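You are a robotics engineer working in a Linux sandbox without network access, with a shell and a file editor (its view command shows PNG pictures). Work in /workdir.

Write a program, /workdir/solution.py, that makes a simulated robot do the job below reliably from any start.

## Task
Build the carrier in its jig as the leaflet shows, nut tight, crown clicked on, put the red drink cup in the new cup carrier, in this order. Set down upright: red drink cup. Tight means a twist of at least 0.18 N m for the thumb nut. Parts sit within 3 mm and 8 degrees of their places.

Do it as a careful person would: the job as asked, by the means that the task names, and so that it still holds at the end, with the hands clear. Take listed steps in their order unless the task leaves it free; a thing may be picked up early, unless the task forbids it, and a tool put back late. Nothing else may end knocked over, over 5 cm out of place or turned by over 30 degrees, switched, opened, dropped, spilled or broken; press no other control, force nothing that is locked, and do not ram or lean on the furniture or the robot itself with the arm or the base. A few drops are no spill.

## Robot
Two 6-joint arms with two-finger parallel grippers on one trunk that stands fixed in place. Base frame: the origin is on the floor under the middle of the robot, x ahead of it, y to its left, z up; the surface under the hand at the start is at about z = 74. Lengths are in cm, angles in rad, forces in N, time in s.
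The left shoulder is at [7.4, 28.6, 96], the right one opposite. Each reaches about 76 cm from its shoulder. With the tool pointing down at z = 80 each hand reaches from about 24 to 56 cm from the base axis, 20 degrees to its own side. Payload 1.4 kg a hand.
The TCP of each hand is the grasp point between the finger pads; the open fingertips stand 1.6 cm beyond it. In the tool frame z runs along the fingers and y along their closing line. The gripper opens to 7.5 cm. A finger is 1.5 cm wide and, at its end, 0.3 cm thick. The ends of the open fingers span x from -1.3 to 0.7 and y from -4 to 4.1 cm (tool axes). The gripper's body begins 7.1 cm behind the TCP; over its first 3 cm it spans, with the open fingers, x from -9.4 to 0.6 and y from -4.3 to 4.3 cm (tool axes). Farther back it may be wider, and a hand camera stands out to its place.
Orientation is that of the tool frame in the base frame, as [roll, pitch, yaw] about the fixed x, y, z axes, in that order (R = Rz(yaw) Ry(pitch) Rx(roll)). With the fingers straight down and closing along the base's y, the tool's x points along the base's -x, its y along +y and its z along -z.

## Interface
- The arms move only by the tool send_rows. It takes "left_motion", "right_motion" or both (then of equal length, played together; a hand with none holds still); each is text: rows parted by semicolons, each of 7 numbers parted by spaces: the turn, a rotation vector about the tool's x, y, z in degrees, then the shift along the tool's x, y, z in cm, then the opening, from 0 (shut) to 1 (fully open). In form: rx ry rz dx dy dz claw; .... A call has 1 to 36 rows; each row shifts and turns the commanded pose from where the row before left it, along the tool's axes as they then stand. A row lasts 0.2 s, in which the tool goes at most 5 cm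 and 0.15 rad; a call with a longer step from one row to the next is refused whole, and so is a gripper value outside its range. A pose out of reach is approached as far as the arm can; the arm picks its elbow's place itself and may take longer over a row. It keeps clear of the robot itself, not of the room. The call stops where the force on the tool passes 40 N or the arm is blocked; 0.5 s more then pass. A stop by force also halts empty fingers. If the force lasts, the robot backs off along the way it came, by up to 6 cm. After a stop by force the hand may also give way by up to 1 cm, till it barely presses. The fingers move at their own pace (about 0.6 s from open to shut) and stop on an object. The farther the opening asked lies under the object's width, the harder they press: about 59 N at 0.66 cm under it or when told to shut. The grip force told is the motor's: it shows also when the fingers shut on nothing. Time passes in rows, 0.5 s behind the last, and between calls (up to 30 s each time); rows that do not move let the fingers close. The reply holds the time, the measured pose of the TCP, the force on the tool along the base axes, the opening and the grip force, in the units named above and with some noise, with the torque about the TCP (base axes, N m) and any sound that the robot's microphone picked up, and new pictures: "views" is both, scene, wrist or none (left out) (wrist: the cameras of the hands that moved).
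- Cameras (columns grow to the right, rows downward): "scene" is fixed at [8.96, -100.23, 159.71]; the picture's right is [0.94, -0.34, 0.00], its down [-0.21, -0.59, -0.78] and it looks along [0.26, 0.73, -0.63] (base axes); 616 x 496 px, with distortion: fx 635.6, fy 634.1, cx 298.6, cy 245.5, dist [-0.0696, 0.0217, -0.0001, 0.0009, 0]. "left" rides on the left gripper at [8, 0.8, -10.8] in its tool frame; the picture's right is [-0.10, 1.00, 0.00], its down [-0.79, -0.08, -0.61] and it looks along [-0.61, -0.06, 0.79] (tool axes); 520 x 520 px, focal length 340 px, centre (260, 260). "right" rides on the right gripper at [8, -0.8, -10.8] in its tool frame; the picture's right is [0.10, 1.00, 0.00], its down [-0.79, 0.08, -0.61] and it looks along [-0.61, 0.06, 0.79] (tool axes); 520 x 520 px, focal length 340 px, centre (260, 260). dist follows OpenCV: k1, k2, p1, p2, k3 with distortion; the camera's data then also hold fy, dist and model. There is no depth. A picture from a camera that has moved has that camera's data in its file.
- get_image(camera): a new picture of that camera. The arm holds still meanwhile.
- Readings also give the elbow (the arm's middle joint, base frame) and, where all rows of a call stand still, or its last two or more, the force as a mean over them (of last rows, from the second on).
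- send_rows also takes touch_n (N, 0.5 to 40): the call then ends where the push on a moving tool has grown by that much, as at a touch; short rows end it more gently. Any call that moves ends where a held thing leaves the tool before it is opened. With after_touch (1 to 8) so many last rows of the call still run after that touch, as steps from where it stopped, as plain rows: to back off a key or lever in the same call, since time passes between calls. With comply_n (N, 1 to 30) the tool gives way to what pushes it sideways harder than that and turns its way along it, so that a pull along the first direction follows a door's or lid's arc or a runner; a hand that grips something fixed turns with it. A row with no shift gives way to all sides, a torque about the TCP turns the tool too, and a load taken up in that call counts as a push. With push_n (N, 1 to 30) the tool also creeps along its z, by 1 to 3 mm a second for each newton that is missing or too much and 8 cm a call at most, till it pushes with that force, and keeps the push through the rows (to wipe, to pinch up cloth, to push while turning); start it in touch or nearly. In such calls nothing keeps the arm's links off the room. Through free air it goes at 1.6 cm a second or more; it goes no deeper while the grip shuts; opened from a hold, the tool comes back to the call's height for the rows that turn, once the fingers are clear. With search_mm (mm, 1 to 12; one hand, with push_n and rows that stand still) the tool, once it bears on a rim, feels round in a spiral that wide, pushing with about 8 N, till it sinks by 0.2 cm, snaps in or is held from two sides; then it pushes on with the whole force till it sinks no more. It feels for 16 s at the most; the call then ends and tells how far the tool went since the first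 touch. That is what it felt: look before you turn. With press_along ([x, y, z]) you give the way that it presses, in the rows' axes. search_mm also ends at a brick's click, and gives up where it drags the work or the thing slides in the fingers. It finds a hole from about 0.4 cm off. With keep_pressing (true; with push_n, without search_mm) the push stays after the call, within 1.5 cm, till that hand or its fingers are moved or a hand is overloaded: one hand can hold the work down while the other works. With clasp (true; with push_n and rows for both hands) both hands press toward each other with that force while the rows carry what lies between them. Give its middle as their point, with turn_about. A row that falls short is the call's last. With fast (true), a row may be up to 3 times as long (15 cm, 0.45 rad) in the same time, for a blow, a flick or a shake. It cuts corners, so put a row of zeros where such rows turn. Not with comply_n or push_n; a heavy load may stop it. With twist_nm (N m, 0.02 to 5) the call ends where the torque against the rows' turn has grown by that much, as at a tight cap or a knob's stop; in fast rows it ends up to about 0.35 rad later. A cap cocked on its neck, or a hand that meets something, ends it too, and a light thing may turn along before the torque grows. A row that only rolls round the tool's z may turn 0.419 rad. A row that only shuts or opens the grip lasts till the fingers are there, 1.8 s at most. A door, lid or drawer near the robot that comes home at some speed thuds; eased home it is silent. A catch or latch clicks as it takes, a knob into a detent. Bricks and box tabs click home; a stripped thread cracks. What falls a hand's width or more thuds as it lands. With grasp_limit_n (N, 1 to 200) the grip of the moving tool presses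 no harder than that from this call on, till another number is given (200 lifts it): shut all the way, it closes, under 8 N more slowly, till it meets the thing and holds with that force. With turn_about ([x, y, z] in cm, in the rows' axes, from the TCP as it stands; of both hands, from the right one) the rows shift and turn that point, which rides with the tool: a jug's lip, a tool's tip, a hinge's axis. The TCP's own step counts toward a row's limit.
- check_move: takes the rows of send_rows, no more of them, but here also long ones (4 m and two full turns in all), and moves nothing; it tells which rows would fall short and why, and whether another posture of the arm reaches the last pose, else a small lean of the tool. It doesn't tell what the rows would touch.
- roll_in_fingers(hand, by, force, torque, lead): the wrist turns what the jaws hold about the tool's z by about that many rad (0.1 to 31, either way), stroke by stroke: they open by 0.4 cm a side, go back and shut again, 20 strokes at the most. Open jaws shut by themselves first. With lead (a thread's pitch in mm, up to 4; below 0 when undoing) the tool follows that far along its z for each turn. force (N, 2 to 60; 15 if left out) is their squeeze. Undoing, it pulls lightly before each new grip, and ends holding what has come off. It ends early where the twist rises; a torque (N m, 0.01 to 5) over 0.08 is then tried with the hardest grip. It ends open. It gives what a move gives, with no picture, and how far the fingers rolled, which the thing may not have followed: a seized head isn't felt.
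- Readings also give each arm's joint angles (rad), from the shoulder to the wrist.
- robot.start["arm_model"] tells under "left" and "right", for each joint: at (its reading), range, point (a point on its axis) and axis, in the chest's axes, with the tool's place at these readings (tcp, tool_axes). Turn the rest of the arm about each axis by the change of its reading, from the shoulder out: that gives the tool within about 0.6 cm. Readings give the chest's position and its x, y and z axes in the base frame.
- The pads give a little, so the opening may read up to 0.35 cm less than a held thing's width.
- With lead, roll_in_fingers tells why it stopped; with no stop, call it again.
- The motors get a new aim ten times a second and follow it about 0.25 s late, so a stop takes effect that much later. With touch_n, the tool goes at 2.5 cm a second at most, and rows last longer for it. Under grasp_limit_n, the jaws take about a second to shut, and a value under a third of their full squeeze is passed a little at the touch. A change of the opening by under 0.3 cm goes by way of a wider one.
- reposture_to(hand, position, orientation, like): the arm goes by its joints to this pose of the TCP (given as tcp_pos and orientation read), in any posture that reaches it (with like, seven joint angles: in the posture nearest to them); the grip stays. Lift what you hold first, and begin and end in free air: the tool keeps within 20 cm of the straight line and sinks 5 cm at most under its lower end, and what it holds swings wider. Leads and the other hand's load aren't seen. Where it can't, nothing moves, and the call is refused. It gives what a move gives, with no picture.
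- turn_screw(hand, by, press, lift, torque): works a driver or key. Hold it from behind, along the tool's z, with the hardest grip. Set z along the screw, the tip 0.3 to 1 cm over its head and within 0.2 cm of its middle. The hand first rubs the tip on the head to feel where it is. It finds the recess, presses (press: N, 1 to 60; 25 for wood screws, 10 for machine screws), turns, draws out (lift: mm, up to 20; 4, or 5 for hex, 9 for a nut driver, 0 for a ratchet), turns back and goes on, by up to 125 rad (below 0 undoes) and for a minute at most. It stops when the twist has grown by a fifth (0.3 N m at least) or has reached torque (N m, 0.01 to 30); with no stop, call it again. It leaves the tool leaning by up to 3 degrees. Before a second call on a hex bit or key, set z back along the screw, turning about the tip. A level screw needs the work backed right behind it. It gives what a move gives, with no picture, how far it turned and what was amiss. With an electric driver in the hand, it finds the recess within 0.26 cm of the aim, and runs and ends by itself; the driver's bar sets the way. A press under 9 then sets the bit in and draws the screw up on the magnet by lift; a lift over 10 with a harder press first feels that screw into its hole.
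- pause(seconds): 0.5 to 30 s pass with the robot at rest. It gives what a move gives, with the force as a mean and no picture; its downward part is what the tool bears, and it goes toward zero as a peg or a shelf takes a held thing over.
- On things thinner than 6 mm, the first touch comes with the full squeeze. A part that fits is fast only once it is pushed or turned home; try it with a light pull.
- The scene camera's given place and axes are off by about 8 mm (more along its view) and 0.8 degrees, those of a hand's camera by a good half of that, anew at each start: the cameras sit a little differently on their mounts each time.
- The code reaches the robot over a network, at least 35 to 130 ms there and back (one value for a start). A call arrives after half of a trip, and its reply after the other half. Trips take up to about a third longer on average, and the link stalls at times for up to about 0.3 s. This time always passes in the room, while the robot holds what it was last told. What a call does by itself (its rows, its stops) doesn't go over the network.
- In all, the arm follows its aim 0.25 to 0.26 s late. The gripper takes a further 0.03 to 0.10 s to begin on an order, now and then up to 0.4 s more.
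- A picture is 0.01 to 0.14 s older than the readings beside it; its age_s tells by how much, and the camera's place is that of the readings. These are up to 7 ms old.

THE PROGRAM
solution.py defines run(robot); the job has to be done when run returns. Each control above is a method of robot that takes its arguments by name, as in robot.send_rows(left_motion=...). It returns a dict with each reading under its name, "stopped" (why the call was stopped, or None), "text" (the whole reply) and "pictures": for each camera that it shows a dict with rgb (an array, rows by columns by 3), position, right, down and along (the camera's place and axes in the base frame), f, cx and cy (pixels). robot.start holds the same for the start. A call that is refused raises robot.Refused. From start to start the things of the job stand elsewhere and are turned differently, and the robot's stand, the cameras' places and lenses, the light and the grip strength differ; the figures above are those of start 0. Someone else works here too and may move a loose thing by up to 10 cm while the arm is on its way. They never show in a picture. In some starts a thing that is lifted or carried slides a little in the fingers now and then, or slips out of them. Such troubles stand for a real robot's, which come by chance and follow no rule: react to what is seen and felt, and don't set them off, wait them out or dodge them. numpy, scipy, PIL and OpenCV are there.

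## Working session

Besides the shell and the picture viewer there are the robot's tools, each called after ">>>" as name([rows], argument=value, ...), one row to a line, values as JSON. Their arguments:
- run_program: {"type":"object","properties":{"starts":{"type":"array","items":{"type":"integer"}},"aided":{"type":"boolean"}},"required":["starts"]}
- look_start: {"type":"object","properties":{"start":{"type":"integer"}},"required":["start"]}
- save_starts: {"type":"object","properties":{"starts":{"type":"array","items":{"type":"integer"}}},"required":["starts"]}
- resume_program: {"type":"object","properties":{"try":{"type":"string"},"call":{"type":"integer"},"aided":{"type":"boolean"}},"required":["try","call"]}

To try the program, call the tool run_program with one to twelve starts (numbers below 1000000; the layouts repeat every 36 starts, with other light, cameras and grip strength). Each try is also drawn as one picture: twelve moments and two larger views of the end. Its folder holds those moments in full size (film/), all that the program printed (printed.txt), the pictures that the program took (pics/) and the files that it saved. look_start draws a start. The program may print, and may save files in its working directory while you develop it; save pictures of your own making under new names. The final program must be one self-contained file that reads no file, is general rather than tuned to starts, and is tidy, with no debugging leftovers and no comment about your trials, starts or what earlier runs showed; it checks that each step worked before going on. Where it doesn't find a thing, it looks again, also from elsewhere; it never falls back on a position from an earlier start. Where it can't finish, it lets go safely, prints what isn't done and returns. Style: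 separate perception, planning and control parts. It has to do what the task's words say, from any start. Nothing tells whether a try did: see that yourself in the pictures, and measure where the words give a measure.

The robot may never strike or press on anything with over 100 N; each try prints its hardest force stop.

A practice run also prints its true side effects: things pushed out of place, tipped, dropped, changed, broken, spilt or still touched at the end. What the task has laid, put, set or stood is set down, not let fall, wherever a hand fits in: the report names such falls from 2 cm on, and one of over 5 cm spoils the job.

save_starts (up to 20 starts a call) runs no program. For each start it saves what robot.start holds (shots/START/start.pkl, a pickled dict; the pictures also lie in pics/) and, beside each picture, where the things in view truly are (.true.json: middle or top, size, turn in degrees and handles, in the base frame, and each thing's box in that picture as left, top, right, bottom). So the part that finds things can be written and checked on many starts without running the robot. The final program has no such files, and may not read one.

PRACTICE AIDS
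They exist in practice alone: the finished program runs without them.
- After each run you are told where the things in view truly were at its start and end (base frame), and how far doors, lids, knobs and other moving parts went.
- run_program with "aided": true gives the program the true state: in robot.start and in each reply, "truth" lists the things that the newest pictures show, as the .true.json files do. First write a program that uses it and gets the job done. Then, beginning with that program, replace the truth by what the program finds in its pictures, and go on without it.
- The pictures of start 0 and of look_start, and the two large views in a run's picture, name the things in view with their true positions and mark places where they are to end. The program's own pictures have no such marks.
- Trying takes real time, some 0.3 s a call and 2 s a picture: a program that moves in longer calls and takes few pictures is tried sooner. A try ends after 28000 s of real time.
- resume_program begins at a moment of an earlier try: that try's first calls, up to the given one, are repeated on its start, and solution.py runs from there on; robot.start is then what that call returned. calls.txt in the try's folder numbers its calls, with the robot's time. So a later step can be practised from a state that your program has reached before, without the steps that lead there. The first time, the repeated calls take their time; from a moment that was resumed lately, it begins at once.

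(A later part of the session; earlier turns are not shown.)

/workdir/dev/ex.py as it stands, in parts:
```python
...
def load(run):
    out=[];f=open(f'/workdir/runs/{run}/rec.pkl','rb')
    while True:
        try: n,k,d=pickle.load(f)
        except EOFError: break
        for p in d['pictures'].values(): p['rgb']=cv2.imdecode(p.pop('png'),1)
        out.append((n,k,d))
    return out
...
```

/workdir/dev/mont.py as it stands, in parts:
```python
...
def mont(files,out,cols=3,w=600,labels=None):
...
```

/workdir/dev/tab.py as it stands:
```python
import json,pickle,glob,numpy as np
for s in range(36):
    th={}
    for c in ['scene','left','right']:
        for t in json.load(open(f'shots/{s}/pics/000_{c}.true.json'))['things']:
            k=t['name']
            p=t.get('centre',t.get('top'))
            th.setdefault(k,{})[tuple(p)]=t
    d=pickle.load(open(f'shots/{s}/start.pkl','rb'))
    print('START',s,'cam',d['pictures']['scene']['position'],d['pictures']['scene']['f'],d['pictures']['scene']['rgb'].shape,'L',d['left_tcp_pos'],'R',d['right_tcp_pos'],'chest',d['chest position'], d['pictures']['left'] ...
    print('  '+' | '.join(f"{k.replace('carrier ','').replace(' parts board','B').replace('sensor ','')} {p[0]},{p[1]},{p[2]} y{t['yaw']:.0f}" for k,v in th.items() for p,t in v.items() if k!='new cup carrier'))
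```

```bash
cd /workdir; python3 dev/tab.py | head -80; cat shots/0/pics/000_scene.true.json | head -c 5000
```

```text
START 0 cam [   8.96 -100.23  159.71] 635.6 (496, 616, 3) L [26.59, 5.28, 95.91] R [34.22, -26.69, 95.65] chest [0.0, -0.01, 96.0] 340.0
  jig 39.5,0.0,74.8 y-90 | sole 48.9,32.0,77.7 y-93 | ballast weight 36.6,32.1,75.7 y-93 | magnet 23.9,16.4,75.0 y127 | magnet 29.2,7.1,75.0 y-147 | shell 48.6,18.2,77.2 y-93 | washer 38.4,-15.3,76.2 y-92 | thumb nut 27.9,-33.0,74.8 y20 | crown 47.3,-21.2,77.0 y-162 | red drink cup 42.2,-36.3,78.1 y-87 | crownB 45.3,-19.1,75.0 y-92 | soleB 43.8,25.2,74.6 y-93
START 1 cam [  1.51  74.99 143.84] 635.6 (496, 616, 3) L [32.28, 23.04, 101.91] R [31.7, -9.87, 95.69] chest [-0.0, -0.01, 95.98] 340.0
  jig 44.5,10.0,74.8 y-90 | sole 53.7,44.6,77.7 y-105 | ballast weight 41.8,47.3,75.7 y-105 | magnet 30.3,14.8,75.0 y28 | magnet 28.6,28.7,75.0 y-100 | shell 50.5,31.2,77.2 y-105 | washer 37.5,-6.6,76.2 y-85 | thumb nut 29.2,6.7,74.8 y-139 | crown 52.1,-8.2,77.0 y-77 | red drink cup 42.5,-26.3,78.1 y-169 | crownB 44.8,-9.5,75.0 y-85 | soleB 47.3,39.1,74.6 y-105
START 2 cam [ 26.51 -66.03 136.41] 568.2 (496, 616, 3) L [34.45, 19.58, 95.74] R [31.58, -10.55, 97.75] chest [0.0, 0.02, 95.99] 340.0
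  jig 44.5,10.0,74.8 y-90 | sole 56.5,43.2,77.7 y-95 | ballast weight 44.2,43.8,75.7 y-95 | magnet 29.6,29.3,75.0 y112 | magnet 29.0,11.3,75.0 y95 | shell 55.7,29.4,77.2 y-95 | washer 39.2,-5.2,76.2 y-89 | thumb nut 28.1,3.1,74.8 y-161 | crown 49.0,-9.4,77.0 y-6 | red drink cup 33.1,-23.3,78.1 y51 | crownB 46.3,-8.5,75.0 y-89 | soleB 51.1,36.6,74.6 y-95
START 3 cam [ 18.01  78.6  149.83] 495.6 (496, 616, 3) L [25.37, 10.45, 101.24] R [30.12, -13.94, 100.84] chest [0.01, -0.02, 96.02] 340.0
  jig 39.5,5.0,74.8 y-90 | sole 42.0,40.3,77.7 y-82 | ballast weight 30.0,38.0,75.7 y-82 | magnet 19.6,17.5,75.0 y134 | magnet 21.9,38.5,75.0 y65 | shell 44.4,26.7,77.2 y-82 | washer 30.6,-9.3,76.2 y-94 | thumb nut 21.1,-3.1,74.8 y-43 | crown 50.2,-22.5,76.7 y-163 | red drink cup 30.4,-29.0,78.1 y-151 | crownB 37.4,-13.3,75.0 y-94 | soleB 38.3,32.7,74.6 y-82
START 4 cam [ 16.72 -91.07 167.67] 635.6 (496, 616, 3) L [35.23, 18.74, 95.77] R [30.6, -13.31, 95.68] chest [-0.01, 0.0, 95.98] 340.0
  jig 49.5,5.0,74.8 y-90 | sole 56.6,35.6,77.7 y-107 | ballast weight 44.7,38.7,75.7 y-107 | magnet 34.7,-7.6,75.0 y128 | magnet 40.7,23.7,75.4 y-107 | shell 53.0,22.3,77.2 y-107 | washer 46.4,-12.8,76.2 y-76 | thumb nut 35.1,10.2,74.8 y107 | crown 56.4,-14.4,77.0 y-5 | red drink cup 56.1,-32.3,78.1 y-40 | soleB 50.0,30.3,74.6 y-107 | crownB 54.0,-14.5,75.0 y-76
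START 5 cam [ 15.42  24.45 174.99] 532.3 (496, 616, 3) L [33.48, 51.48, 95.79] R [28.76, -16.8, 100.8] chest [-0.0, -0.01, 96.01] 340.0
  jig 49.5,5.0,74.8 y-90 | sole 55.2,36.1,77.7 y-91 | ballast weight 42.9,35.7,75.7 y-91 | magnet 30.9,37.3,75.0 y-141 | magnet 33.5,17.9,75.0 y-136 | shell 55.5,22.3,77.2 y-91 | washer 44.0,-9.3,76.2 y-99 | thumb nut 32.0,-11.5,74.8 y-47 | crown 61.7,-17.2,77.0 y141 | red drink cup 49.0,-33.1,78.1 y155 | crownB 50.4,-13.9,75.0 y-99 | soleB 50.3,29.1,74.6 y-91
START 6 cam [  3.16  10.93 179.68] 635.6 (496, 616, 3) L [27.81, 42.9, 98.75] R [34.36, -19.62, 95.68] chest [0.0, 0.01, 96.0] 340.0
  jig 44.5,0.0,74.8 y-90 | sole 54.8,33.8,77.7 y-90 | ballast weight 42.6,33.3,75.7 y-90 | magnet 28.1,5.1,75.0 y139 | magnet 32.6,6.9,75.0 y-22 | shell 55.4,20.1,77.2 y-90 | washer 30.8,-16.9,76.2 y-83 | thumb nut 36.1,-19.5,76.0 y96 | crown 50.9,-18.5,76.9 y-3 | red drink cup 47.4,-37.2,78.1 y66 | crownB 38.2,-19.4,75.0 y-83 | leaflet 67.5,-10.5,87.3 y-90 | soleB 50.1,26.8,74.6 y-90
START 7 cam [ 24.83  67.7  155.6 ] 497.9 (496, 616, 3) L [27.49, 43.85, 97.88] R [33.89, -20.25, 95.61] chest [0.01, -0.0, 95.99] 340.0
  jig 49.5,5.0,74.8 y-90 | sole 60.8,39.0,77.7 y-92 | ballast weight 48.5,38.8,75.7 y-92 | magnet 39.8,18.5,75.0 y-40 | magnet 36.1,-2.7,75.0 y-61 | shell 60.8,25.2,77.2 y-92 | washer 40.5,-12.2,76.2 y-82 | thumb nut 31.4,-11.8,74.8 y51 | crown 62.2,-18.6,76.7 y-85 | red drink cup 44.5,-34.6,78.1 y16 | crownB 47.9,-14.8,75.0 y-82 | soleB 55.8,32.1,74.6 y-92
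START 8 cam [ 36.03  85.99 135.92] 527.3 (496, 616, 3) L [35.83, 17.12, 95.67] R [31.83, -10.22, 95.65] chest [0.01, -0.02, 96.01] 340.0
  jig 54.5,10.0,74.8 y-90 | sole 58.1,43.9,77.7 y-81 | ballast weight 46.1,41.4,75.7 y-81 | magnet 37.4,15.2,75.0 y-164 | magnet 37.6,3.0,75.0 y13 | shell 60.7,30.3,77.2 y-81 | washer 46.1,-4.9,76.2 y-98 | thumb nut 36.4,11.1,74.8 y-7 | crown 54.7,-9.8,77.0 y-110 | red drink cup 58.1,-28.3,78.1 y24 | crownB 52.6,-9.3,75.0 y-98 | soleB 54.5,36.2,74.6 y-81
START 9 cam [ 25.5  -67.53 147.31] 562.7 (496, 616, 3) L [27.76, 43.09, 97.5] R [29.15, -16.19, 99.91] chest [0.02, 0.0, 95.99] 340.0
  jig 44.5,5.0,74.8 y-90 | sole 53.5,38.5,77.7 y-107 | ballast weight 41.6,41.7,75.7 y-107 | magnet 31.1,1.5,75.0 y-106 | magnet 27.7,8.7,75.0 y-8 | shell 49.7,25.2,77.2 y-107 | washer 35.5,-12.8,76.2 y-92 | thumb nut 53.7,-20.9,76.0 y-104 | crown 35.2,-29.8,75.8 y119 | red drink cup 58.9,-32.2,78.1 y-142 | crownB 42.4,-16.6,75.0 y-92 | soleB 46.8,33.2,74.6 y-107
START 10 cam [ 17.6   12.22 180.17] 561.8 (496, 616, 3) L [27.27, 4.61, 95.87] R [34.32, -29.86, 95.61] chest [-0.0, 0.02, 96.01] 340.0
  jig 39.5,-5.0,74.8 y-90 | sole 42.7,28.9,77.7 y-91 | ballast weight 30.4,28.6,75.7 y-91 | magnet 22.9,-3.8,75.0 y12 | magnet 22.1,1.3,75.0 y101 | shell 42.8,15.1,77.2 y-91 | washer 32.6,-21.2,76.2 y-98 | thumb nut 38.7,-46.6,74.8 y-81 | crown 52.1,-27.0,76.8 y155 | red drink cup 52.2,-42.6,78.1 y-116 | crownB 39.0,-25.7,75.0 y-98 | soleB 37.8,22.0,74.6 y-91
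START 11 cam [ 17.7   40.54 165.74] 569.0 (496, 616, 3) L [30.07, 38.6, 95.44] R [28.3, -27.74, 100.91] chest [0.02, 0.01, 95.99] 340.0
  jig 44.5,-5.0,74.8 y-90 | sole 55.9,26.3,77.7 y-99 | ballast weight 43.7,27.7,75.7 y-99 | magnet 31.8,11.1,75.0 y61 | magnet 27.7,-12.9,75.0 y170 | shell 54.2,12.6,77.2 y-99 | washer 39.7,-19.4,76.2 y-98 | thumb nut 27.2,-27.8,74.8 y-92 | crown 46.9,-30.9,77.0 y-89 | red drink cup 50.8,-45.9,78.1 y133 | crownB 46.1,-23.9,75.0 y-98 | soleB 50.1,20.1,74.6 y-99
START 12 cam [ 17.13 -74.27 140.49] 564.8 (496, 616, 3) L [27.09, 44.84, 98.58] R [33.46, -21.3, 95.53] chest [-0.0, -0.02, 96.01] 340.0
  jig 44.5,5.0,74.8 y-90 | sole 48.6,38.9,77.7 y-107 | ballast weight 36.7,42.1,75.7 y-107 | magnet 32.7,-5.6,75.0 y-33 | magnet 27.6,5.2,75.0 y175 | shell 44.9,25.6,77.2 y-107 | washer 42.8,-9.6,76.2 y-93 | thumb nut 28.3,-4.0,74.8 y153 | crown 57.0,-15.6,77.0 y103 | red drink cup 34.9,-39.9,78.1 y14 | crownB 49.6,-13.4,75.0 y-93 | soleB 41.9,33.7,74.6 y-107
START 13 cam [ 31.48  73.84 147.58] 486.0 (496, 616, 3) L [26.92, 44.82, 95.32] R [30.93, -12.12, 95.65] chest [0.0, 0.0, 95.99] 340.0
  jig 49.5,5.0,74.8 y-90 | sole 52.4,39.6,77.7 y-85 | ballast weight 40.3,37.9,75.7 y-85 | magnet 32.3,42.1,75.0 y157 | magnet 31.6,30.5,75.0 y-172 | shell 54.2,25.9,77.2 y-85 | washer 43.3,-9.6,76.2 y-93 | thumb nut 30.3,10.4,74.8 y-62 | crown 41.5,-28.2,75.8 y3 | red drink cup 57.4,-34.9,78.1 y-69 | crownB 50.1,-13.5,75.0 y-93 | soleB 48.4,32.1,74.6 y-85
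START 14 cam [-13.52 -92.98 226.8 ] 635.6 (496, 616, 3) L [31.0, 12.37, 99.44] R [31.56, -53.19, 95.63] chest [0.03, 0.01, 96.0] 340.0
  jig 49.5,5.0,74.8 y-90 | sole 53.3,34.7,77.7 y-96 | ballast weight 41.0,35.5,75.7 y-96 | magnet 40.5,25.5,75.4 y-96 | magnet 31.7,30.4,75.0 y33 | shell 52.3,20.9,77.2 y-96 | washer 46.1,-13.7,76.2 y-100 | thumb nut 32.4,5.9,74.8 y15 | crown 57.5,-19.2,77.0 y170 | red drink cup 62.5,-38.4,78.1 y-132 | soleB 47.8,28.2,74.6 y-96 | crownB 52.4,-18.3,75.0 y-100
START 15 cam [ 22.39  44.45 170.55] 579.0 (496, 616, 3) L [29.32, 40.92, 95.32] R [32.87, -28.5, 100.61] chest [-0.01, 0.01, 95.99] 340.0
  jig 49.5,-5.0,74.8 y-90 | sole 53.0,28.3,77.7 y-97 | ballast weight 40.7,29.2,75.7 y-97 | magnet 30.8,3.6,75.0 y-122 | magnet 38.4,0.5,75.0 y28 | shell 51.8,14.5,77.2 y-97 | washer 42.0,-19.7,76.2 y-90 | thumb nut 40.2,-40.3,74.8 y-29 | crown 54.2,-23.2,77.0 y180 | red drink cup 58.9,-48.1,78.1 y20 | crownB 49.0,-23.2,75.0 y-90 | soleB 47.4,21.9,74.6 y-97
START 16 cam [   0.45 -136.44  195.89] 635.6 (496, 616, 3) L [28.51, 41.78, 97.89] R [33.66, -20.51, 98.22] chest [0.01, -0.0, 96.01] 340.0
  jig 49.5,-5.0,74.8 y-90 | sole 60.3,29.0,77.7 y-94 | ballast weight 48.0,29.3,75.7 y-94 | magnet 34.2,14.1,75.0 y-178 | magnet 39.6,32.5,75.0 y62 | shell 59.9,15.2,77.2 y-94 | washer 43.9,-21.0,76.2 y-103 | thumb nut 33.0,-17.4,74.8 y-69 | crown 63.4,-31.1,76.6 y-17 | red drink cup 47.9,-51.3,78.1 y-48 | crownB 49.9,-26.0,75.0 y-103 | soleB 55.1,22.3,74.6 y-94
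START 17 cam [ 22.72  82.6  141.92] 584.0 (496, 616, 3) L [31.71, 10.0, 95.74] R [34.22, -20.27, 97.91] chest [0.01, -0.0, 96.0] 340.0
  jig 44.5,5.0,74.8 y-90 | sole 49.3,41.4,77.7 y-79 | ballast weight 37.3,38.5,75.7 y-79 | magnet 28.0,20.9,75.0 y-60 | magnet 32.5,2.8,75.0 y-136 | shell 52.4,27.9,77.2 y-79 | washer 34.8,-12.7,76.2 y-95 | thumb nut 27.5,11.1,74.8 y-74 | crown 29.1,-28.8,75.8 y79 | red drink cup 56.2,-37.4,78.1 y78 | crownB 41.5,-16.8,75.0 y-95 | soleB 46.0,33.6,74.6 y-79 | leaflet 72.5,-6.4,87.3 y-101
START 18 cam [  6.17 -74.37 139.65] 635.6 (496, 616, 3) L [32.63, 8.54, 95.62] R [31.56, -23.79, 95.59] chest [-0.01, -0.01, 96.0] 340.0
  jig 49.5,-5.0,74.8 y-90 | sole 55.0,25.2,77.7 y-86 | ballast weight 42.8,23.8,75.7 y-86 | magnet 37.2,-3.0,75.0 y160 | magnet 32.6,14.5,75.0 y-16 | shell 56.5,11.5,77.2 y-86 | washer 39.9,-18.4,76.2 y-94 | thumb nut 31.5,-25.1,74.8 y153 | crown 58.9,-29.6,76.8 y94 | red drink cup 41.8,-44.2,78.1 y-9 | crownB 46.7,-22.4,75.0 y-94 | soleB 50.8,17.9,74.6 y-86
START 19 cam [ 13.13  77.59 151.45] 606.8 (496, 616, 3) L [34.35, 19.75, 95.63] R [26.99, -4.04, 95.65] chest [0.01, 0.01, 96.0] 340.0
  jig 44.5,15.0,74.8 y-90 | sole 51.0,49.2,77.7 y-75 | ballast weight 39.2,45.5,75.7 y-75 | magnet 30.7,17.8,75.0 y100 | magnet 29.7,11.5,75.0 y37 | shell 54.9,36.0,77.2 y-75 | washer 33.4,-1.4,76.2 y-92 | thumb nut 35.7,-17.9,74.8 y-53 | crown 55.5,-4.8,76.5 y-126 | red drink cup 49.4,-20.4,78.1 y-160 | crownB 40.2,-5.2,75.0 y-92 | soleB 48.2,41.2,74.6 y-75
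START 20 cam [ -1.08   7.49 180.67] 578.8 (496, 616, 3) L [29.84, 39.25, 98.02] R [30.65, -25.09, 95.59] chest [-0.01, -0.01, 96.0] 340.0
  jig 39.5,0.0,74.8 y-90 | sole 46.6,36.5,77.7 y-79 | ballast weight 34.6,33.6,75.7 y-79 | magnet 30.1,10.2,75.0 y95 | magnet 24.6,2.7,75.0 y177 | shell 49.7,23.0,77.2 y-79 | washer 37.5,-13.9,76.2 y-91 | thumb nut 24.3,-4.9,74.8 y122 | crown 26.4,-32.7,75.8 y170 | red drink cup 40.6,-44.4,78.1 y15 | crownB 44.5,-17.5,75.0 y-91 | soleB 43.2,28.7,74.6 y-79
START 21 cam [ 11.9   17.1  176.73] 562.5 (496, 616, 3) L [29.0, 41.09, 95.3] R [29.72, -26.27, 100.74] chest [0.01, 0.01, 95.99] 340.0
  jig 44.5,-5.0,74.8 y-90 | sole 49.6,31.1,77.7 y-85 | ballast weight 37.4,29.5,75.7 y-85 | magnet 29.9,0.6,75.0 y120 | magnet 28.8,22.0,75.0 y-63 | shell 51.2,17.4,77.2 y-85 | washer 35.0,-23.3,76.2 y-88 | thumb nut 31.9,-30.5,76.0 y-132 | crown 55.7,-27.0,76.7 y-89 | red drink cup 35.9,-43.7,78.1 y52 | crownB 42.1,-26.6,75.0 y-88 | soleB 45.4,23.7,74.6 y-85
START 22 cam [  9.42   3.81 178.05] 530.8 (496, 616, 3) L [28.15, 18.13, 101.1] R [31.79, -9.54, 95.81] chest [-0.01, -0.01, 95.99] 340.0
  jig 49.5,15.0,74.8 y-90 | sole 53.3,49.4,77.7 y-99 | ballast weight 41.1,50.9,75.7 y-99 | magnet 32.9,19.8,75.0 y-176 | magnet 32.8,9.1,75.0 y-65 | shell 51.5,35.7,77.2 y-99 | washer 41.5,-0.5,76.2 y-83 | thumb nut 35.3,14.5,74.8 y-98 | crown 60.7,-1.9,77.0 y-15 | red drink cup 43.3,-23.8,78.1 y-150 | crownB 48.8,-3.1,75.0 y-83 | soleB 47.5,43.2,74.6 y-99
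START 23 cam [ 27.68  77.58 140.22] 551.2 (496, 616, 3) L [30.38, 14.75, 102.16] R [30.49, -13.39, 95.65] chest [0.01, -0.0, 96.01] 340.0
  jig 54.5,10.0,74.8 y-90 | sole 58.5,39.8,77.7 y-89 | ballast weight 46.3,39.0,75.7 y-89 | magnet 37.5,21.8,75.0 y-172 | magnet 37.7,37.7,75.0 y92 | shell 59.3,26.0,77.2 y-89 | washer 45.5,-5.0,76.2 y-90 | thumb nut 40.1,12.5,74.8 y-118 | crown 42.0,-24.0,75.8 y125 | red drink cup 66.8,-30.5,78.1 y24 | crownB 52.5,-8.5,75.0 y-90 | soleB 53.9,32.7,74.6 y-89
START 24 cam [ 32.78  10.84 181.9 ] 553.5 (496, 616, 3) L [26.3, 46.18, 95.35] R [31.57, -11.06, 95.71] chest [-0.01, 0.01, 96.02] 340.0
  jig 54.5,5.0,74.8 y-90 | sole 64.0,35.6,77.7 y-110 | ballast weight 52.3,39.4,75.7 y-110 | magnet 42.3,9.5,75.0 y71 | magnet 36.9,22.0,75.0 y-20 | shell 59.6,22.6,77.2 y-110 | washer 41.2,-11.6,76.2 y-85 | thumb nut 34.2,-8.7,74.8 y102 | crown 53.7,-14.0,77.0 y-175 | red drink cup 56.2,-32.4,78.1 y51 | crownB 48.5,-14.5,75.0 y-85 | soleB 57.1,30.7,74.6 y-110
START 25 cam [ 19.45  48.01 167.86] 556.6 (496, 616, 3) L [29.45, 40.46, 95.41] R [29.97, -25.85, 95.52] chest [-0.01, 0.03, 95.99] 340.0
  jig 44.5,0.0,74.8 y-90 | sole 53.7,32.3,77.7 y-94 | ballast weight 27.9,2.4,74.5 y74 | magnet 30.2,17.5,75.0 y111 | magnet 34.2,6.8,75.0 y179 | shell 53.2,18.6,77.2 y-94 | washer 35.5,-15.2,76.2 y-85 | thumb nut 40.2,-30.0,74.8 y153 | crown 57.7,-21.3,76.6 y-78 | red drink cup 42.1,-44.8,78.1 y-33 | crownB 42.8,-18.1,75.0 y-85 | soleB 48.5,25.7,74.6 y-94
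START 26 cam [ 36.27 -85.46 139.41] 492.0 (496, 616, 3) L [29.09, 41.16, 95.46] R [31.94, -23.41, 100.12] chest [-0.0, -0.0, 96.01] 340.0
  jig 54.5,-5.0,74.8 y-90 | sole 60.6,29.4,77.7 y-100 | ballast weight 48.4,31.1,75.7 y-100 | magnet 39.1,0.7,75.0 y-75 | magnet 37.9,28.8,75.0 y86 | shell 58.5,15.7,77.2 y-100 | washer 46.5,-20.7,76.2 y-114 | thumb nut 49.4,-46.5,74.8 y110 | crown 40.3,-35.9,75.8 y79 | red drink cup 59.9,-47.0,78.1 y11 | crownB 51.5,-26.7,75.0 y-114 | soleB 54.6,23.4,74.6 y-100
START 27 cam [ 27.31  -6.25 178.72] 479.0 (496, 616, 3) L [27.14, 44.67, 100.98] R [29.05, -16.29, 98.3] chest [-0.01, -0.02, 95.98] 340.0
  jig 44.5,5.0,74.8 y-90 | sole 51.1,39.4,77.7 y-79 | ballast weight 39.2,36.5,75.7 y-79 | magnet 30.5,41.8,75.0 y-179 | magnet 26.9,16.0,75.0 y62 | shell 54.2,25.9,77.2 y-79 | washer 41.8,-8.8,76.2 y-98 | thumb nut 25.1,-6.5,74.8 y-150 | crown 59.2,-25.2,76.6 y-30 | red drink cup 42.2,-30.1,78.1 y5 | crownB 48.2,-13.3,75.0 y-98 | soleB 47.8,31.6,74.6 y-79
START 28 cam [  9.67  78.04 135.28] 603.6 (496, 616, 3) L [30.86, 13.38, 97.88] R [30.12, -14.37, 99.18] chest [-0.01, 0.0, 96.0] 340.0
  jig 44.5,5.0,74.8 y-90 | sole 47.9,39.7,77.7 y-78 | ballast weight 36.0,36.6,75.7 y-78 | magnet 27.2,36.1,75.0 y111 | magnet 28.3,4.6,75.0 y156 | shell 51.3,26.3,77.2 y-78 | washer 37.5,-9.6,76.2 y-85 | thumb nut 27.2,-17.0,74.8 y156 | crown 52.5,-14.6,77.0 y33 | red drink cup 41.1,-29.4,78.1 y-131 | crownB 44.8,-12.5,75.0 y-85 | soleB 44.7,31.9,74.6 y-78
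START 29 cam [ 15.61  76.69 146.39] 580.1 (496, 616, 3) L [31.53, 11.42, 99.07] R [30.93, -11.76, 98.39] chest [0.01, -0.01, 96.0] 340.0
  jig 44.5,10.0,74.8 y-90 | sole 48.4,42.5,77.7 y-80 | ballast weight 36.4,39.8,75.7 y-80 | magnet 31.2,9.1,75.0 y141 | magnet 27.3,7.4,75.0 y38 | shell 51.2,29.0,77.2 y-80 | washer 39.8,-3.5,76.2 y-95 | thumb nut 47.3,-6.8,76.0 y48 | crown 51.3,-23.4,75.8 y-123 | red drink cup 36.6,-32.2,78.1 y-180 | crownB 46.4,-7.5,75.0 y-95 | soleB 44.9,34.7,74.6 y-80
START 30 cam [ 15.08  85.43 144.35] 516.8 (496, 616, 3) L [34.92, 18.89, 95.66] R [27.32, -43.97, 98.59] chest [0.01, -0.0, 95.98] 340.0
  jig 49.5,15.0,74.8 y-90 | sole 52.8,52.0,77.7 y-71 | ballast weight 41.3,47.6,75.7 y-71 | magnet 32.5,37.1,75.0 y169 | magnet 37.5,18.7,75.0 y-80 | shell 57.6,39.1,77.2 y-71 | washer 47.5,-2.6,76.2 y-83 | thumb nut 42.2,-10.9,75.2 y-57 | crown 68.6,-13.9,76.5 y-1 | red drink cup 38.0,-24.8,78.1 y115 | soleB 50.5,43.9,74.6 y-71 | crownB 54.9,-5.2,75.0 y-83
START 31 cam [ 21.12  13.43 177.22] 561.3 (496, 616, 3) L [34.63, 19.61, 95.73] R [35.38, -17.56, 95.68] chest [0.01, 0.0, 96.01] 340.0
  jig 54.5,5.0,74.8 y-90 | sole 61.4,38.1,77.7 y-80 | ballast weight 49.3,35.5,75.7 y-80 | magnet 37.7,21.5,75.0 y169 | magnet 40.8,27.4,75.0 y180 | shell 64.1,24.5,77.2 y-80 | washer 46.0,-10.5,76.2 y-88 | thumb nut 38.3,-15.1,74.8 y29 | crown 63.5,-12.2,77.0 y112 | red drink cup 41.3,-29.8,78.1 y80 | crownB 53.1,-13.7,75.0 y-88 | soleB 57.8,30.3,74.6 y-80
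START 32 cam [ 22.   -75.17 137.57] 568.7 (496, 616, 3) L [27.26, 45.05, 95.35] R [30.9, -12.25, 98.64] chest [0.0, 0.03, 95.99] 340.0
  jig 54.5,5.0,74.8 y-90 | sole 61.3,37.6,77.7 y-94 | ballast weight 49.0,38.0,75.7 y-94 | magnet 35.9,2.8,75.0 y-173 | magnet 40.6,14.1,75.0 y-109 | shell 60.7,23.8,77.2 y-94 | washer 47.3,-9.3,76.2 y-98 | thumb nut 43.9,-21.7,74.8 y24 | crown 61.1,-21.7,77.0 y-89 | red drink cup 52.4,-36.8,78.1 y-49 | crownB 53.7,-13.7,75.0 y-98 | soleB 56.0,31.0,74.6 y-94
START 33 cam [ 55.97 -76.54 145.69] 580.9 (496, 616, 3) L [32.94, 22.53, 98.77] R [27.99, -43.28, 99.91] chest [0.03, 0.0, 96.0] 340.0
  jig 54.5,15.0,74.8 y-90 | sole 63.1,49.6,77.7 y-90 | ballast weight 50.8,49.1,75.7 y-90 | magnet 38.4,16.9,75.0 y135 | magnet 43.2,16.2,75.0 y12 | shell 63.6,35.9,77.2 y-90 | washer 44.1,1.1,76.2 y-90 | thumb nut 44.7,-13.7,74.8 y-8 | crown 58.8,-6.7,77.0 y90 | red drink cup 48.1,-26.2,78.1 y81 | crownB 51.0,-2.5,75.0 y-90 | soleB 58.3,42.6,74.6 y-90
START 34 cam [  7.45 -65.93 139.87] 635.6 (496, 616, 3) L [30.68, 13.94, 98.77] R [30.78, -12.75, 95.71] chest [0.02, -0.01, 95.99] 340.0
  jig 49.5,5.0,74.8 y-90 | sole 55.8,40.5,77.7 y-77 | ballast weight 43.9,37.3,75.7 y-77 | magnet 34.0,12.6,75.0 y-106 | magnet 33.1,23.9,75.0 y-118 | shell 59.3,27.2,77.2 y-77 | washer 37.2,-13.1,76.2 y-75 | thumb nut 43.3,-29.2,74.8 y0 | crown 58.4,-13.3,76.7 y44 | red drink cup 55.7,-32.4,78.1 y-120 | crownB 44.8,-14.8,75.0 y-75 | soleB 52.7,32.6,74.6 y-77
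START 35 cam [  -3.68 -110.27  212.31] 635.6 (496, 616, 3) L [29.48, 40.02, 95.4] R [36.16, -35.25, 95.67] chest [-0.0, 0.01, 96.01] 340.0
  jig 49.5,-5.0,74.8 y-90 | sole 51.3,26.1,77.7 y-84 | ballast weight 39.1,24.4,75.7 y-84 | magnet 36.7,-9.4,75.0 y81 | shell 53.0,12.4,77.2 y-84 | washer 40.4,-19.9,76.2 y-91 | thumb nut 56.8,-34.8,74.8 y80 | crown 58.0,-23.1,77.0 y42 | red drink cup 44.1,-46.1,78.1 y172 | crownB 47.4,-23.5,75.0 y-91 | soleB 47.2,18.7,74.6 y-84
{"time_s": 0.0, "things": [{"name": "carrier jig", "centre": [39.5, 0.0, 74.8], "size": [15.0, 15.0, 1.6], "yaw": -90.0, "tilt": 0, "foot_top_z": [74.0, 75.5], "box": [236, 220, 323, 276]}, {"name": "carrier sole", "centre": [48.9, 32.0, 77.7], "size": [10.1, 11.6, 5.1], "yaw": -93.0, "tilt": 0, "foot_top_z": [75.2, 80.3], "box": [251, 144, 296, 172]}, {"name": "ballast weight", "centre": [36.6, 32.1, 75.7], "size": [8.6, 5.2, 1.0], "yaw": -93.0, "tilt": 0, "foot_top_z": [75.2, 76.2], "box": [216, 158, 240, 180]}, {"name": "sensor magnet", "centre": [23.9, 16.4, 75.0], "size": [1.6, 1.6, 2.0], "yaw": 127.0, "tilt": 0, "foot_top_z": [74.0, 76.0], "box": [186, 211, 194, 222]}, {"name": "sensor magnet", "centre": [29.2, 7.1, 75.0], "size": [1.6, 1.6, 2.0], "yaw": -147.0, "tilt": 0, "foot_top_z": [74.0, 76.0], "box": [219, 230, 227, 241]}, {"name": "carrier shell", "centre": [48.6, 18.2, 77.2], "size": [10.7, 10.7, 4.0], "yaw": -93.0, "tilt": 0, "foot_top_z": [75.2, 79.2], "box": [268, 164, 302, 200]}, {"name": "washer", "centre": [38.4, -15.3, 76.2], "size": [3.2, 3.2, 0.4], "yaw": -92.0, "tilt": 0, "foot_top_z": [76.0, 76.4], "box": [290, 281, 306, 294]}, {"name": "thumb nut", "centre": [27.9, -33.0, 74.8], "size": [2.7, 2.7, 1.6], "yaw": 20.0, "tilt": 0, "foot_top_z": [74.0, 75.6], "box": [266, 365, 283, 382]},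 {"name": "carrier crown", "centre": [47.3, -21.2, 77.0], "size": [9.7, 9.5, 3.6], "yaw": -162.0, "tilt": 0, "foot_top_z": [75.2, 78.8], "box": [327, 272, 379, 318]}, {"name": "red drink cup", "centre": [42.2, -36.3, 78.1], "size": [7.7, 7.5, 8.2], "yaw": -87.0, "tilt": 0, "foot_top_z": [74.0, 82.2], "box": [338, 319, 388, 382]}, {"name": "new cup carrier", "top": [47.3, -21.2, 77.8], "size": [6.6, 6.6], "yaw": -162.0}, {"name": "crown parts board", "centre": [45.3, -19.1, 75.0], "size": [15.0, 24.0, 2.0], "yaw": -92.0, "tilt": 0, "foot_top_z": [74.0, 76.0], "box": [269, 260, 411, 341]}, {"name": "sole parts board", "centre": [43.8, 25.2, 74.6], "size": [26.0, 24.0, 1.2], "yaw": -93.0, "tilt": 0, "foot_top_z": [74.0, 75.2], "box": [204, 146, 301, 222]}]}
```

View /workdir/start0/pics/000_scene.png

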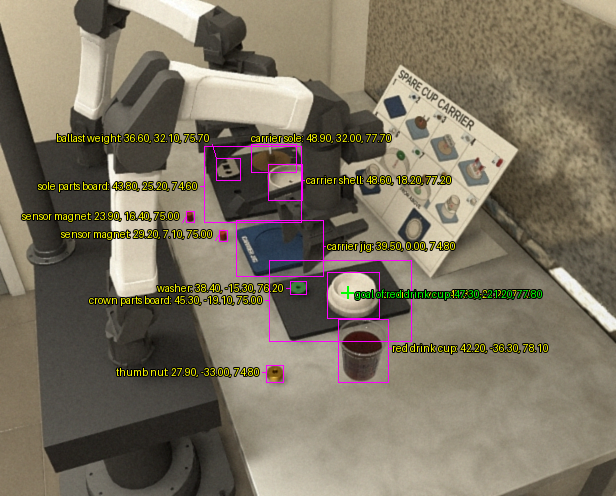

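```bash
cd /workdir; cat dev/mont.py; cat dev/fit0.py; cat dev/cal4.py; cat dev/fing.py; ls runs/005_start0/pics | head -80; ls runs/004_start6/pics | head -60
```

```text
import sys,cv2,numpy as np
def mont(files,out,cols=3,w=600,labels=None):
    ims=[]
    for i,f in enumerate(files):
        im=cv2.imread(f) if isinstance(f,str) else f
        h=int(im.shape[0]*w/im.shape[1]); im=cv2.resize(im,(w,h),interpolation=cv2.INTER_AREA if w<im.shape[1] else cv2.INTER_CUBIC)
        cv2.putText(im,labels[i] if labels else (f[-28:] if isinstance(f,str) else str(i)),(4,16),0,0.5,(0,255,255),1)
        ims.append(im)
    H=max(i.shape[0] for i in ims)
    rows=(len(ims)+cols-1)//cols
    M=np.zeros((rows*H,cols*w,3),np.uint8)
    for i,im in enumerate(ims): M[i//cols*H:i//cols*H+im.shape[0],i%cols*w:i%cols*w+w]=im
    cv2.imwrite(out,M)
if __name__=='__main__':
    mont(sys.argv[4:],sys.argv[1],int(sys.argv[2]),int(sys.argv[3]))
import numpy as np,cv2
from ex import *
from scipy.optimize import least_squares
class View:
    def __init__(s,pic):
        s.rgb=pic['rgb'];s.img=cv2.GaussianBlur(s.rgb.astype(np.float32),(0,0),0.6)
        s.R=Rot.from_matrix(np.array([pic['right'],pic['down'],pic['along']]).T).as_matrix();s.p=np.array(pic['position'],float);s.f=pic['f'];s.c=np.array([pic['cx'],pic['cy']])-0.5
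        s.R0=s.R.copy();s.p0=s.p.copy()
    def proj(s,X,R=None,p=None):
        R=s.R if R is None else R;p=s.p if p is None else p
        Y=(X-p)@R
        return Y[...,:2]/np.maximum(Y[...,2:],.1)*s.f+s.c
    def back(s,uv,z):
        d=np.c_[(np.atleast_2d(uv)-s.c)/s.f,np.ones(len(np.atleast_2d(uv)))]@s.R.T
        return s.p+d*((z-s.p[2])/d[:,2])[:,None]
def samp(img,uv): return cv2.remap(img,uv[...,0].astype(np.float32),uv[...,1].astype(np.float32),cv2.INTER_LINEAR,borderMode=cv2.BORDER_REPLICATE)
def ring(r,z,c=(0,0),n=48,a0=0,a1=360):
    a=np.radians(a0+(a1-a0)*(np.arange(n)+.5)/n)
    return np.c_[c[0]+r*np.cos(a),c[1]+r*np.sin(a),np.full(n,z)],np.c_[-np.sin(a),np.cos(a),np.zeros(n)]
def seg(a,b,n):
    a=np.array(a,float);b=np.array(b,float);t=(np.arange(n)+.5)/n
    return a+t[:,None]*(b-a),np.tile((b-a)/np.linalg.norm(b-a),(n,1))
def cat(L): return np.vstack([l[0] for l in L]),np.vstack([l[1] for l in L])
def rrect(w,h,r,z,n=24,nc=4):
    a=w/2;b=h/2
    L=[seg((a,-b+r,z),(a,b-r,z),n),seg((a-r,b,z),(-a+r,b,z),n),seg((-a,b-r,z),(-a,-b+r,z),n),seg((-a+r,-b,z),(a-r,-b,z),n)]
    if r>0: L+=[ring(r,z,(sx*(a-r),sy*(b-r)),nc,90*i,90*i+90) for i,(sx,sy) in enumerate([(1,1),(-1,1),(-1,-1),(1,-1)])]
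    return cat(L)
def prism(PT,z0,z1,eye):
    P,T=PT;N=np.c_[T[:,1],-T[:,0],0*T[:,0]]
    P=P.copy();P[:,2]=np.where(((eye-P)*N).sum(1)>0,z0,z1)
    return P,T
def gmask(h,shape=(520,520)):
    m=np.zeros(shape,np.uint8)
    d=0 if h=='left' else 1
    pl=np.array([(175,205),(190,240),(185,380),(345,380),(345,230),(355,190),(375,195),(420,245),(520,330),(520,520),(0,520),(0,350),(110,265),(150,215)])
    if d: pl[:,0]=520-pl[:,0]
    cv2.fillPoly(m,[pl],1);return cv2.dilate(m,np.ones((9,9),np.uint8))
def measure(v,uv,n,reach,pol=None,key=None):
    s=np.arange(-reach-2,reach+2.01,.5)
    t=np.c_[-n[:,1],n[:,0]]
    g=uv[:,None]+s[None,:,None]*n[:,None]
    pr=sum(samp(v.img,g+k*t[:,None]) for k in(-1,0,1))/3
    gr=np.linalg.norm(pr[:,5:-3]-pr[:,3:-5],axis=2);s=s[4:-4]
    sc=gr.copy()
    if key is not None:
        k=samp(key,g); sc=sc*np.clip((k[:,:-8]-k[:,8:])*pol[:,None],0,1)
    sc=sc*np.exp(-.5*(s/reach)**2*2)
    sc[:,1:-1]*=(gr[:,1:-1]>=gr[:,2:])&(gr[:,1:-1]>=gr[:,:-2]);sc[:,0]=sc[:,-1]=0
    i=np.clip(sc.argmax(1),1,len(s)-2);r=np.arange(len(i))
    a,b,c=gr[r,i-1],gr[r,i],gr[r,i+1]
    return s[i]+.5*np.clip(.5*(a-c)/np.minimum(a-2*b+c,-1e-6),-1,1),sc[r,i]
def draw(v,Ps,z=2,crop=None):
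    im=cv2.resize(v.rgb[...,::-1],None,fx=z,fy=z,interpolation=cv2.INTER_CUBIC)
    for P in Ps:
        for u in v.proj(P):
            if np.abs(u).max()<2000: cv2.circle(im,tuple(np.round(((u+.5)*z-.5)*4).astype(int)),4,(255,0,255),-1,cv2.LINE_AA,2)
    return im
from fit0 import *
D=load('005_start0');C,p=pickle.load(open('/workdir/dev/shape0.pkl','rb'))
Rm=Rot.from_matrix(np.array([[.0975,.9952,0],[-.7869,.0772,-.6122],[-.6093,.0596,.7907]]).T).as_matrix();pm=np.array([7.97,-.78,-10.77])
F=np.diag([1,-1,1.]);G=np.diag([-1,1,1.])
mo={'left':(F@Rm@G,F@(pm+[-.72,.25,.52])),'right':(Rm,pm+[.64,.09,-.38])}
for h in('left','right'):
  K=Kin(D[0][2],h);print(h)
  S=[c for c in C if h in D[c[0]][2]['pictures'] and c[0] not in(22,24,17,20)]
  for use in ([],[0],[0,1],[0,2],[0,3],[0,4],[0,1,2,3]):
    def pred(x,i):
        d=D[i][2];q=np.array(d[h+'_joint angles'])[J];qp=np.array(D[i-1][2][h+'_joint angles'])[J]
        _,_,A,P=K.fk(q,True)
        cog=[(P[1]+P[2])/2,(P[2]+P[3])/2,P[5]];m=[1.5,1,1.2]
        tau=np.array([sum(mm*9.8*np.cross(c-P[j],[0,0,-1])@A[j]/100 for k,(c,mm) in enumerate(zip(cog,m)) if j<=k+1 or k==2) for j in range(6)])
        u=[k in use for k in range(5)]
        p,R=K.fk(q+x[:6]+u[1]*x[15:21]*tau+u[2]*x[21:27]*np.sign(q-qp)+u[3]*x[27:33]*(q-[.3,.6,1.5,.9,1.57,0]))
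        Rb=rotm(x[33:36]*u[4]);p=Rb@(p-P[0])+P[0]+x[12:15]*u[0];R=Rb@R
        return R@rotm(x[6:9])@mo[h][0],p+R@(mo[h][1]+x[9:12])
    def res(x):
        r=[]
        for i,R,p in S:
            Rc,pc=pred(x,i);o=p+R@[0,-7,18];r+=[*(logm(R@Rc.T)/.004),*((o-(pc+Rc@[0,-7,18]))/.1)]
        return np.r_[r,x[:6]/.06,x[6:9]/.005,x[9:12]/.1,x[12:15]/2,x[15:21]/.005,x[21:27]/.005,x[27:33]/.02,x[33:]/.02]
    r=least_squares(res,np.zeros(36),loss='soft_l1');x=r.x;e=res(x)[:6*len(S)].reshape(-1,6)
    print(use,'rms rot',np.degrees(.004*e[:,:3].std(0)),'pos',.1*e[:,3:].std(0))
    print('    off',np.degrees(x[:6]),'mount',np.degrees(x[6:9]),x[9:12],'base',x[12:15],*[np.degrees(x[15+6*(k-1):21+6*(k-1)]) for k in use if k])
from fit0 import *
from mont import mont
D=load('005_start0')
Rm=Rot.from_matrix(np.array([[.0975,.9952,0],[-.7869,.0772,-.6122],[-.6093,.0596,.7907]]).T).as_matrix();pm=np.array([7.97,-.78,-10.77])
def mkv(pic,h,w):
    pic=dict(pic)
    if h=='left': pic['rgb']=pic['rgb'][:,::-1].copy()
    v=View(pic);v.w=w;v.key=-np.log(v.img[...,1]+8)*4;return v
G=[[mkv(D[i][2]['pictures'][h],h,D[i][2][h+'_width']) for i in ids] for h,ids in (('left',[2,3,4,5,6,7,12,16,26]),('right',[32,33,34,35,36,49,50,52]))]
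for s in range(1,36):
    d=start(s)
    for h in('left','right'): G.append([mkv(d['pictures'][h],h,d[h+'_width'])])
def bp(uv,ax,val):
    d=Rm@np.r_[(np.array(uv)-259.5)/340,1];return pm+d*(val-pm[ax])/d[ax]
# chain per finger: outer base -> apex -> inner base ; stored relative to pad plane
A=[bp(u,0,x) for u,x in [((28,328),.6),((132,246),.6),((164,211),.2)]]+[bp(u,1,-3.76) for u in [(172,213),(174,232),(171,280),(157,372)]]
B=[bp(u,0,x) for u,x in [((490,368),.6),((385,263),.6),((354,226),.2)]]+[bp(u,1,3.76) for u in [(347,226),(341,246),(342,300),(343,385)]]
X=np.array([A,B]);X[0,:,1]+=3.76;X[1,:,1]-=3.76;X0=X.copy();print(X)
NS=[12,10,2,4,8,8]
def pts(X,w):
    out=[]
    for f,sg in enumerate((-1,1)):
        C=X[f]+[0,sg*w/2,0]
        for k in range(6):
            P,T=seg(C[k],C[k+1],NS[k]);out.append((P,T*-sg))
    return cat(out)
def pr(P,x): 
    Y=(P-pm-x[3:])@(rotm(x[:3])@Rm);return Y[:,:2]/Y[:,2:]*340+259.5
xs=np.zeros((len(G),6));sg=np.r_[[.005]*3,[.25]*3]
for reach in (22,16,10,7,5,3,2,2):
    M=[]
    for g,x in zip(G,xs):
        m=[]
        for v in g:
            P,T=pts(X,v.w);uv=pr(P,x);t=pr(P+.01*T,x)-uv;t/=np.linalg.norm(t,axis=1)[:,None];n=np.c_[t[:,1],-t[:,0]]
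            s,sc=measure(v,uv,n,reach,np.ones(len(P)),v.key);ok=sc>15
            if v.w<1: ok&=np.tile(np.arange(44)<22,2)
            m.append((uv+s[:,None]*n,n,ok))
        M.append(m)
    def rv(k,x,X): return np.concatenate([((pr(pts(X,v.w)[0],x)-me)*n).sum(1)[ok] for v,(me,n,ok) in zip(G[k],M[k])])
    for it in range(2):
        ns=X.size;H=np.zeros((ns+6*len(G),)*2);g=np.zeros(len(H));R=[]
        for k,x in enumerate(xs):
            r=rv(k,x,X);R.append(r);Jm=[(rv(k,x+1e-4*e,X)-r)/1e-4 for e in np.eye(6)];idx=list(ns+6*k+np.arange(6))
            if reach<12: Jm+=[(rv(k,x,X+1e-4*e.reshape(X.shape))-r)/1e-4 for e in np.eye(ns)];idx+=list(range(ns))
            Jm=np.array(Jm).T;w=1/(1+(r/(reach/4))**2)**2/.5
            H[np.ix_(idx,idx)]+=Jm.T@(Jm*w[:,None]);g[idx]-=Jm.T@(w*r);ii=idx[:6];H[ii,ii]+=1/sg**2;g[ii]-=x/sg**2
        ii=np.arange(ns);H[ii,ii]+=1/.15**2;g[ii]-=(X-X0).ravel()/.15**2
        d=np.linalg.solve(H,g);X+=d[:ns].reshape(X.shape);xs+=d[ns:].reshape(-1,6)
print(X);med=np.array([np.median(np.abs(r)) for r in R]);print(med,np.array([len(r) for r in R]));print('mount mean',xs.mean(0),'std',np.degrees(xs.std(0)[:3]),xs.std(0)[3:],np.abs(xs[:,3:]).max(0));print(xs[:2])
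ims=[]
for k,j in((0,0),(0,2),(1,1),(1,4),(5,0),(10,0)):
    v=G[k][j];v.R=rotm(xs[k,:3])@Rm;v.p=pm+xs[k,3:];ims.append(draw(v,[pts(X,v.w)[0]],1)[170:420])
mont(ims,'/workdir/dev/m1.png',3,520)
000_left.json
000_left.png
000_right.json
000_right.png
000_scene.json
000_scene.png
002_left.json
002_left.png
004_left.json
004_left.png
005_left.json
005_left.png
006_left.json
006_left.png
008_left.json
008_left.png
009_left.json
009_left.png
011_left.json
011_left.png
012_left.json
012_left.png
013_left.json
013_left.png
015_left.json
015_left.png
016_left.json
016_left.png
017_left.json
017_left.png
019_left.json
019_left.png
020_left.json
020_left.png
022_left.json
022_left.png
023_left.json
023_left.png
025_left.json
025_left.png
026_left.json
026_left.png
027_left.json
027_left.png
029_left.json
029_left.png
030_left.json
030_left.png
032_left.json
032_left.png
033_left.json
033_left.png
034_left.json
034_left.png
036_left.json
036_left.png
037_left.json
037_left.png
039_left.json
039_left.png
040_left.json
040_left.png
041_left.json
041_left.png
044_right.json
044_right.png
045_right.json
045_right.png
047_right.json
047_right.png
048_right.json
048_right.png
049_right.json
049_right.png
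051_right.json
051_right.png
052_right.json
052_right.png
054_right.json
054_right.png
000_left.json
000_left.png
000_right.json
000_right.png
000_scene.json
000_scene.png
001_right.json
001_right.png
004_right.json
004_right.png
006_right.json
006_right.png
007_right.json
007_right.png
008_right.json
008_right.png
010_right.json
010_right.png
011_right.json
011_right.png
012_right.json
012_right.png
014_right.json
014_right.png
015_right.json
015_right.png
016_right.json
016_right.png
```

```bash
cd /workdir; python3 - <<'E'
import sys; sys.path.insert(0,'dev')
from ex import *
from mont import mont
L=load('005_start0')
ims=[];lab=[]
for i in (7,10,17,19,22,24,27,29,44,46,49,52):
    for c,p in L[i][2]['pictures'].items():
        ims.append(p['rgb'][:,:,::-1].copy());lab.append(f'{i}{c}')
mont(ims,'/workdir/dev/m1.png',4,480,lab)
E
```

```text
(no output)
```

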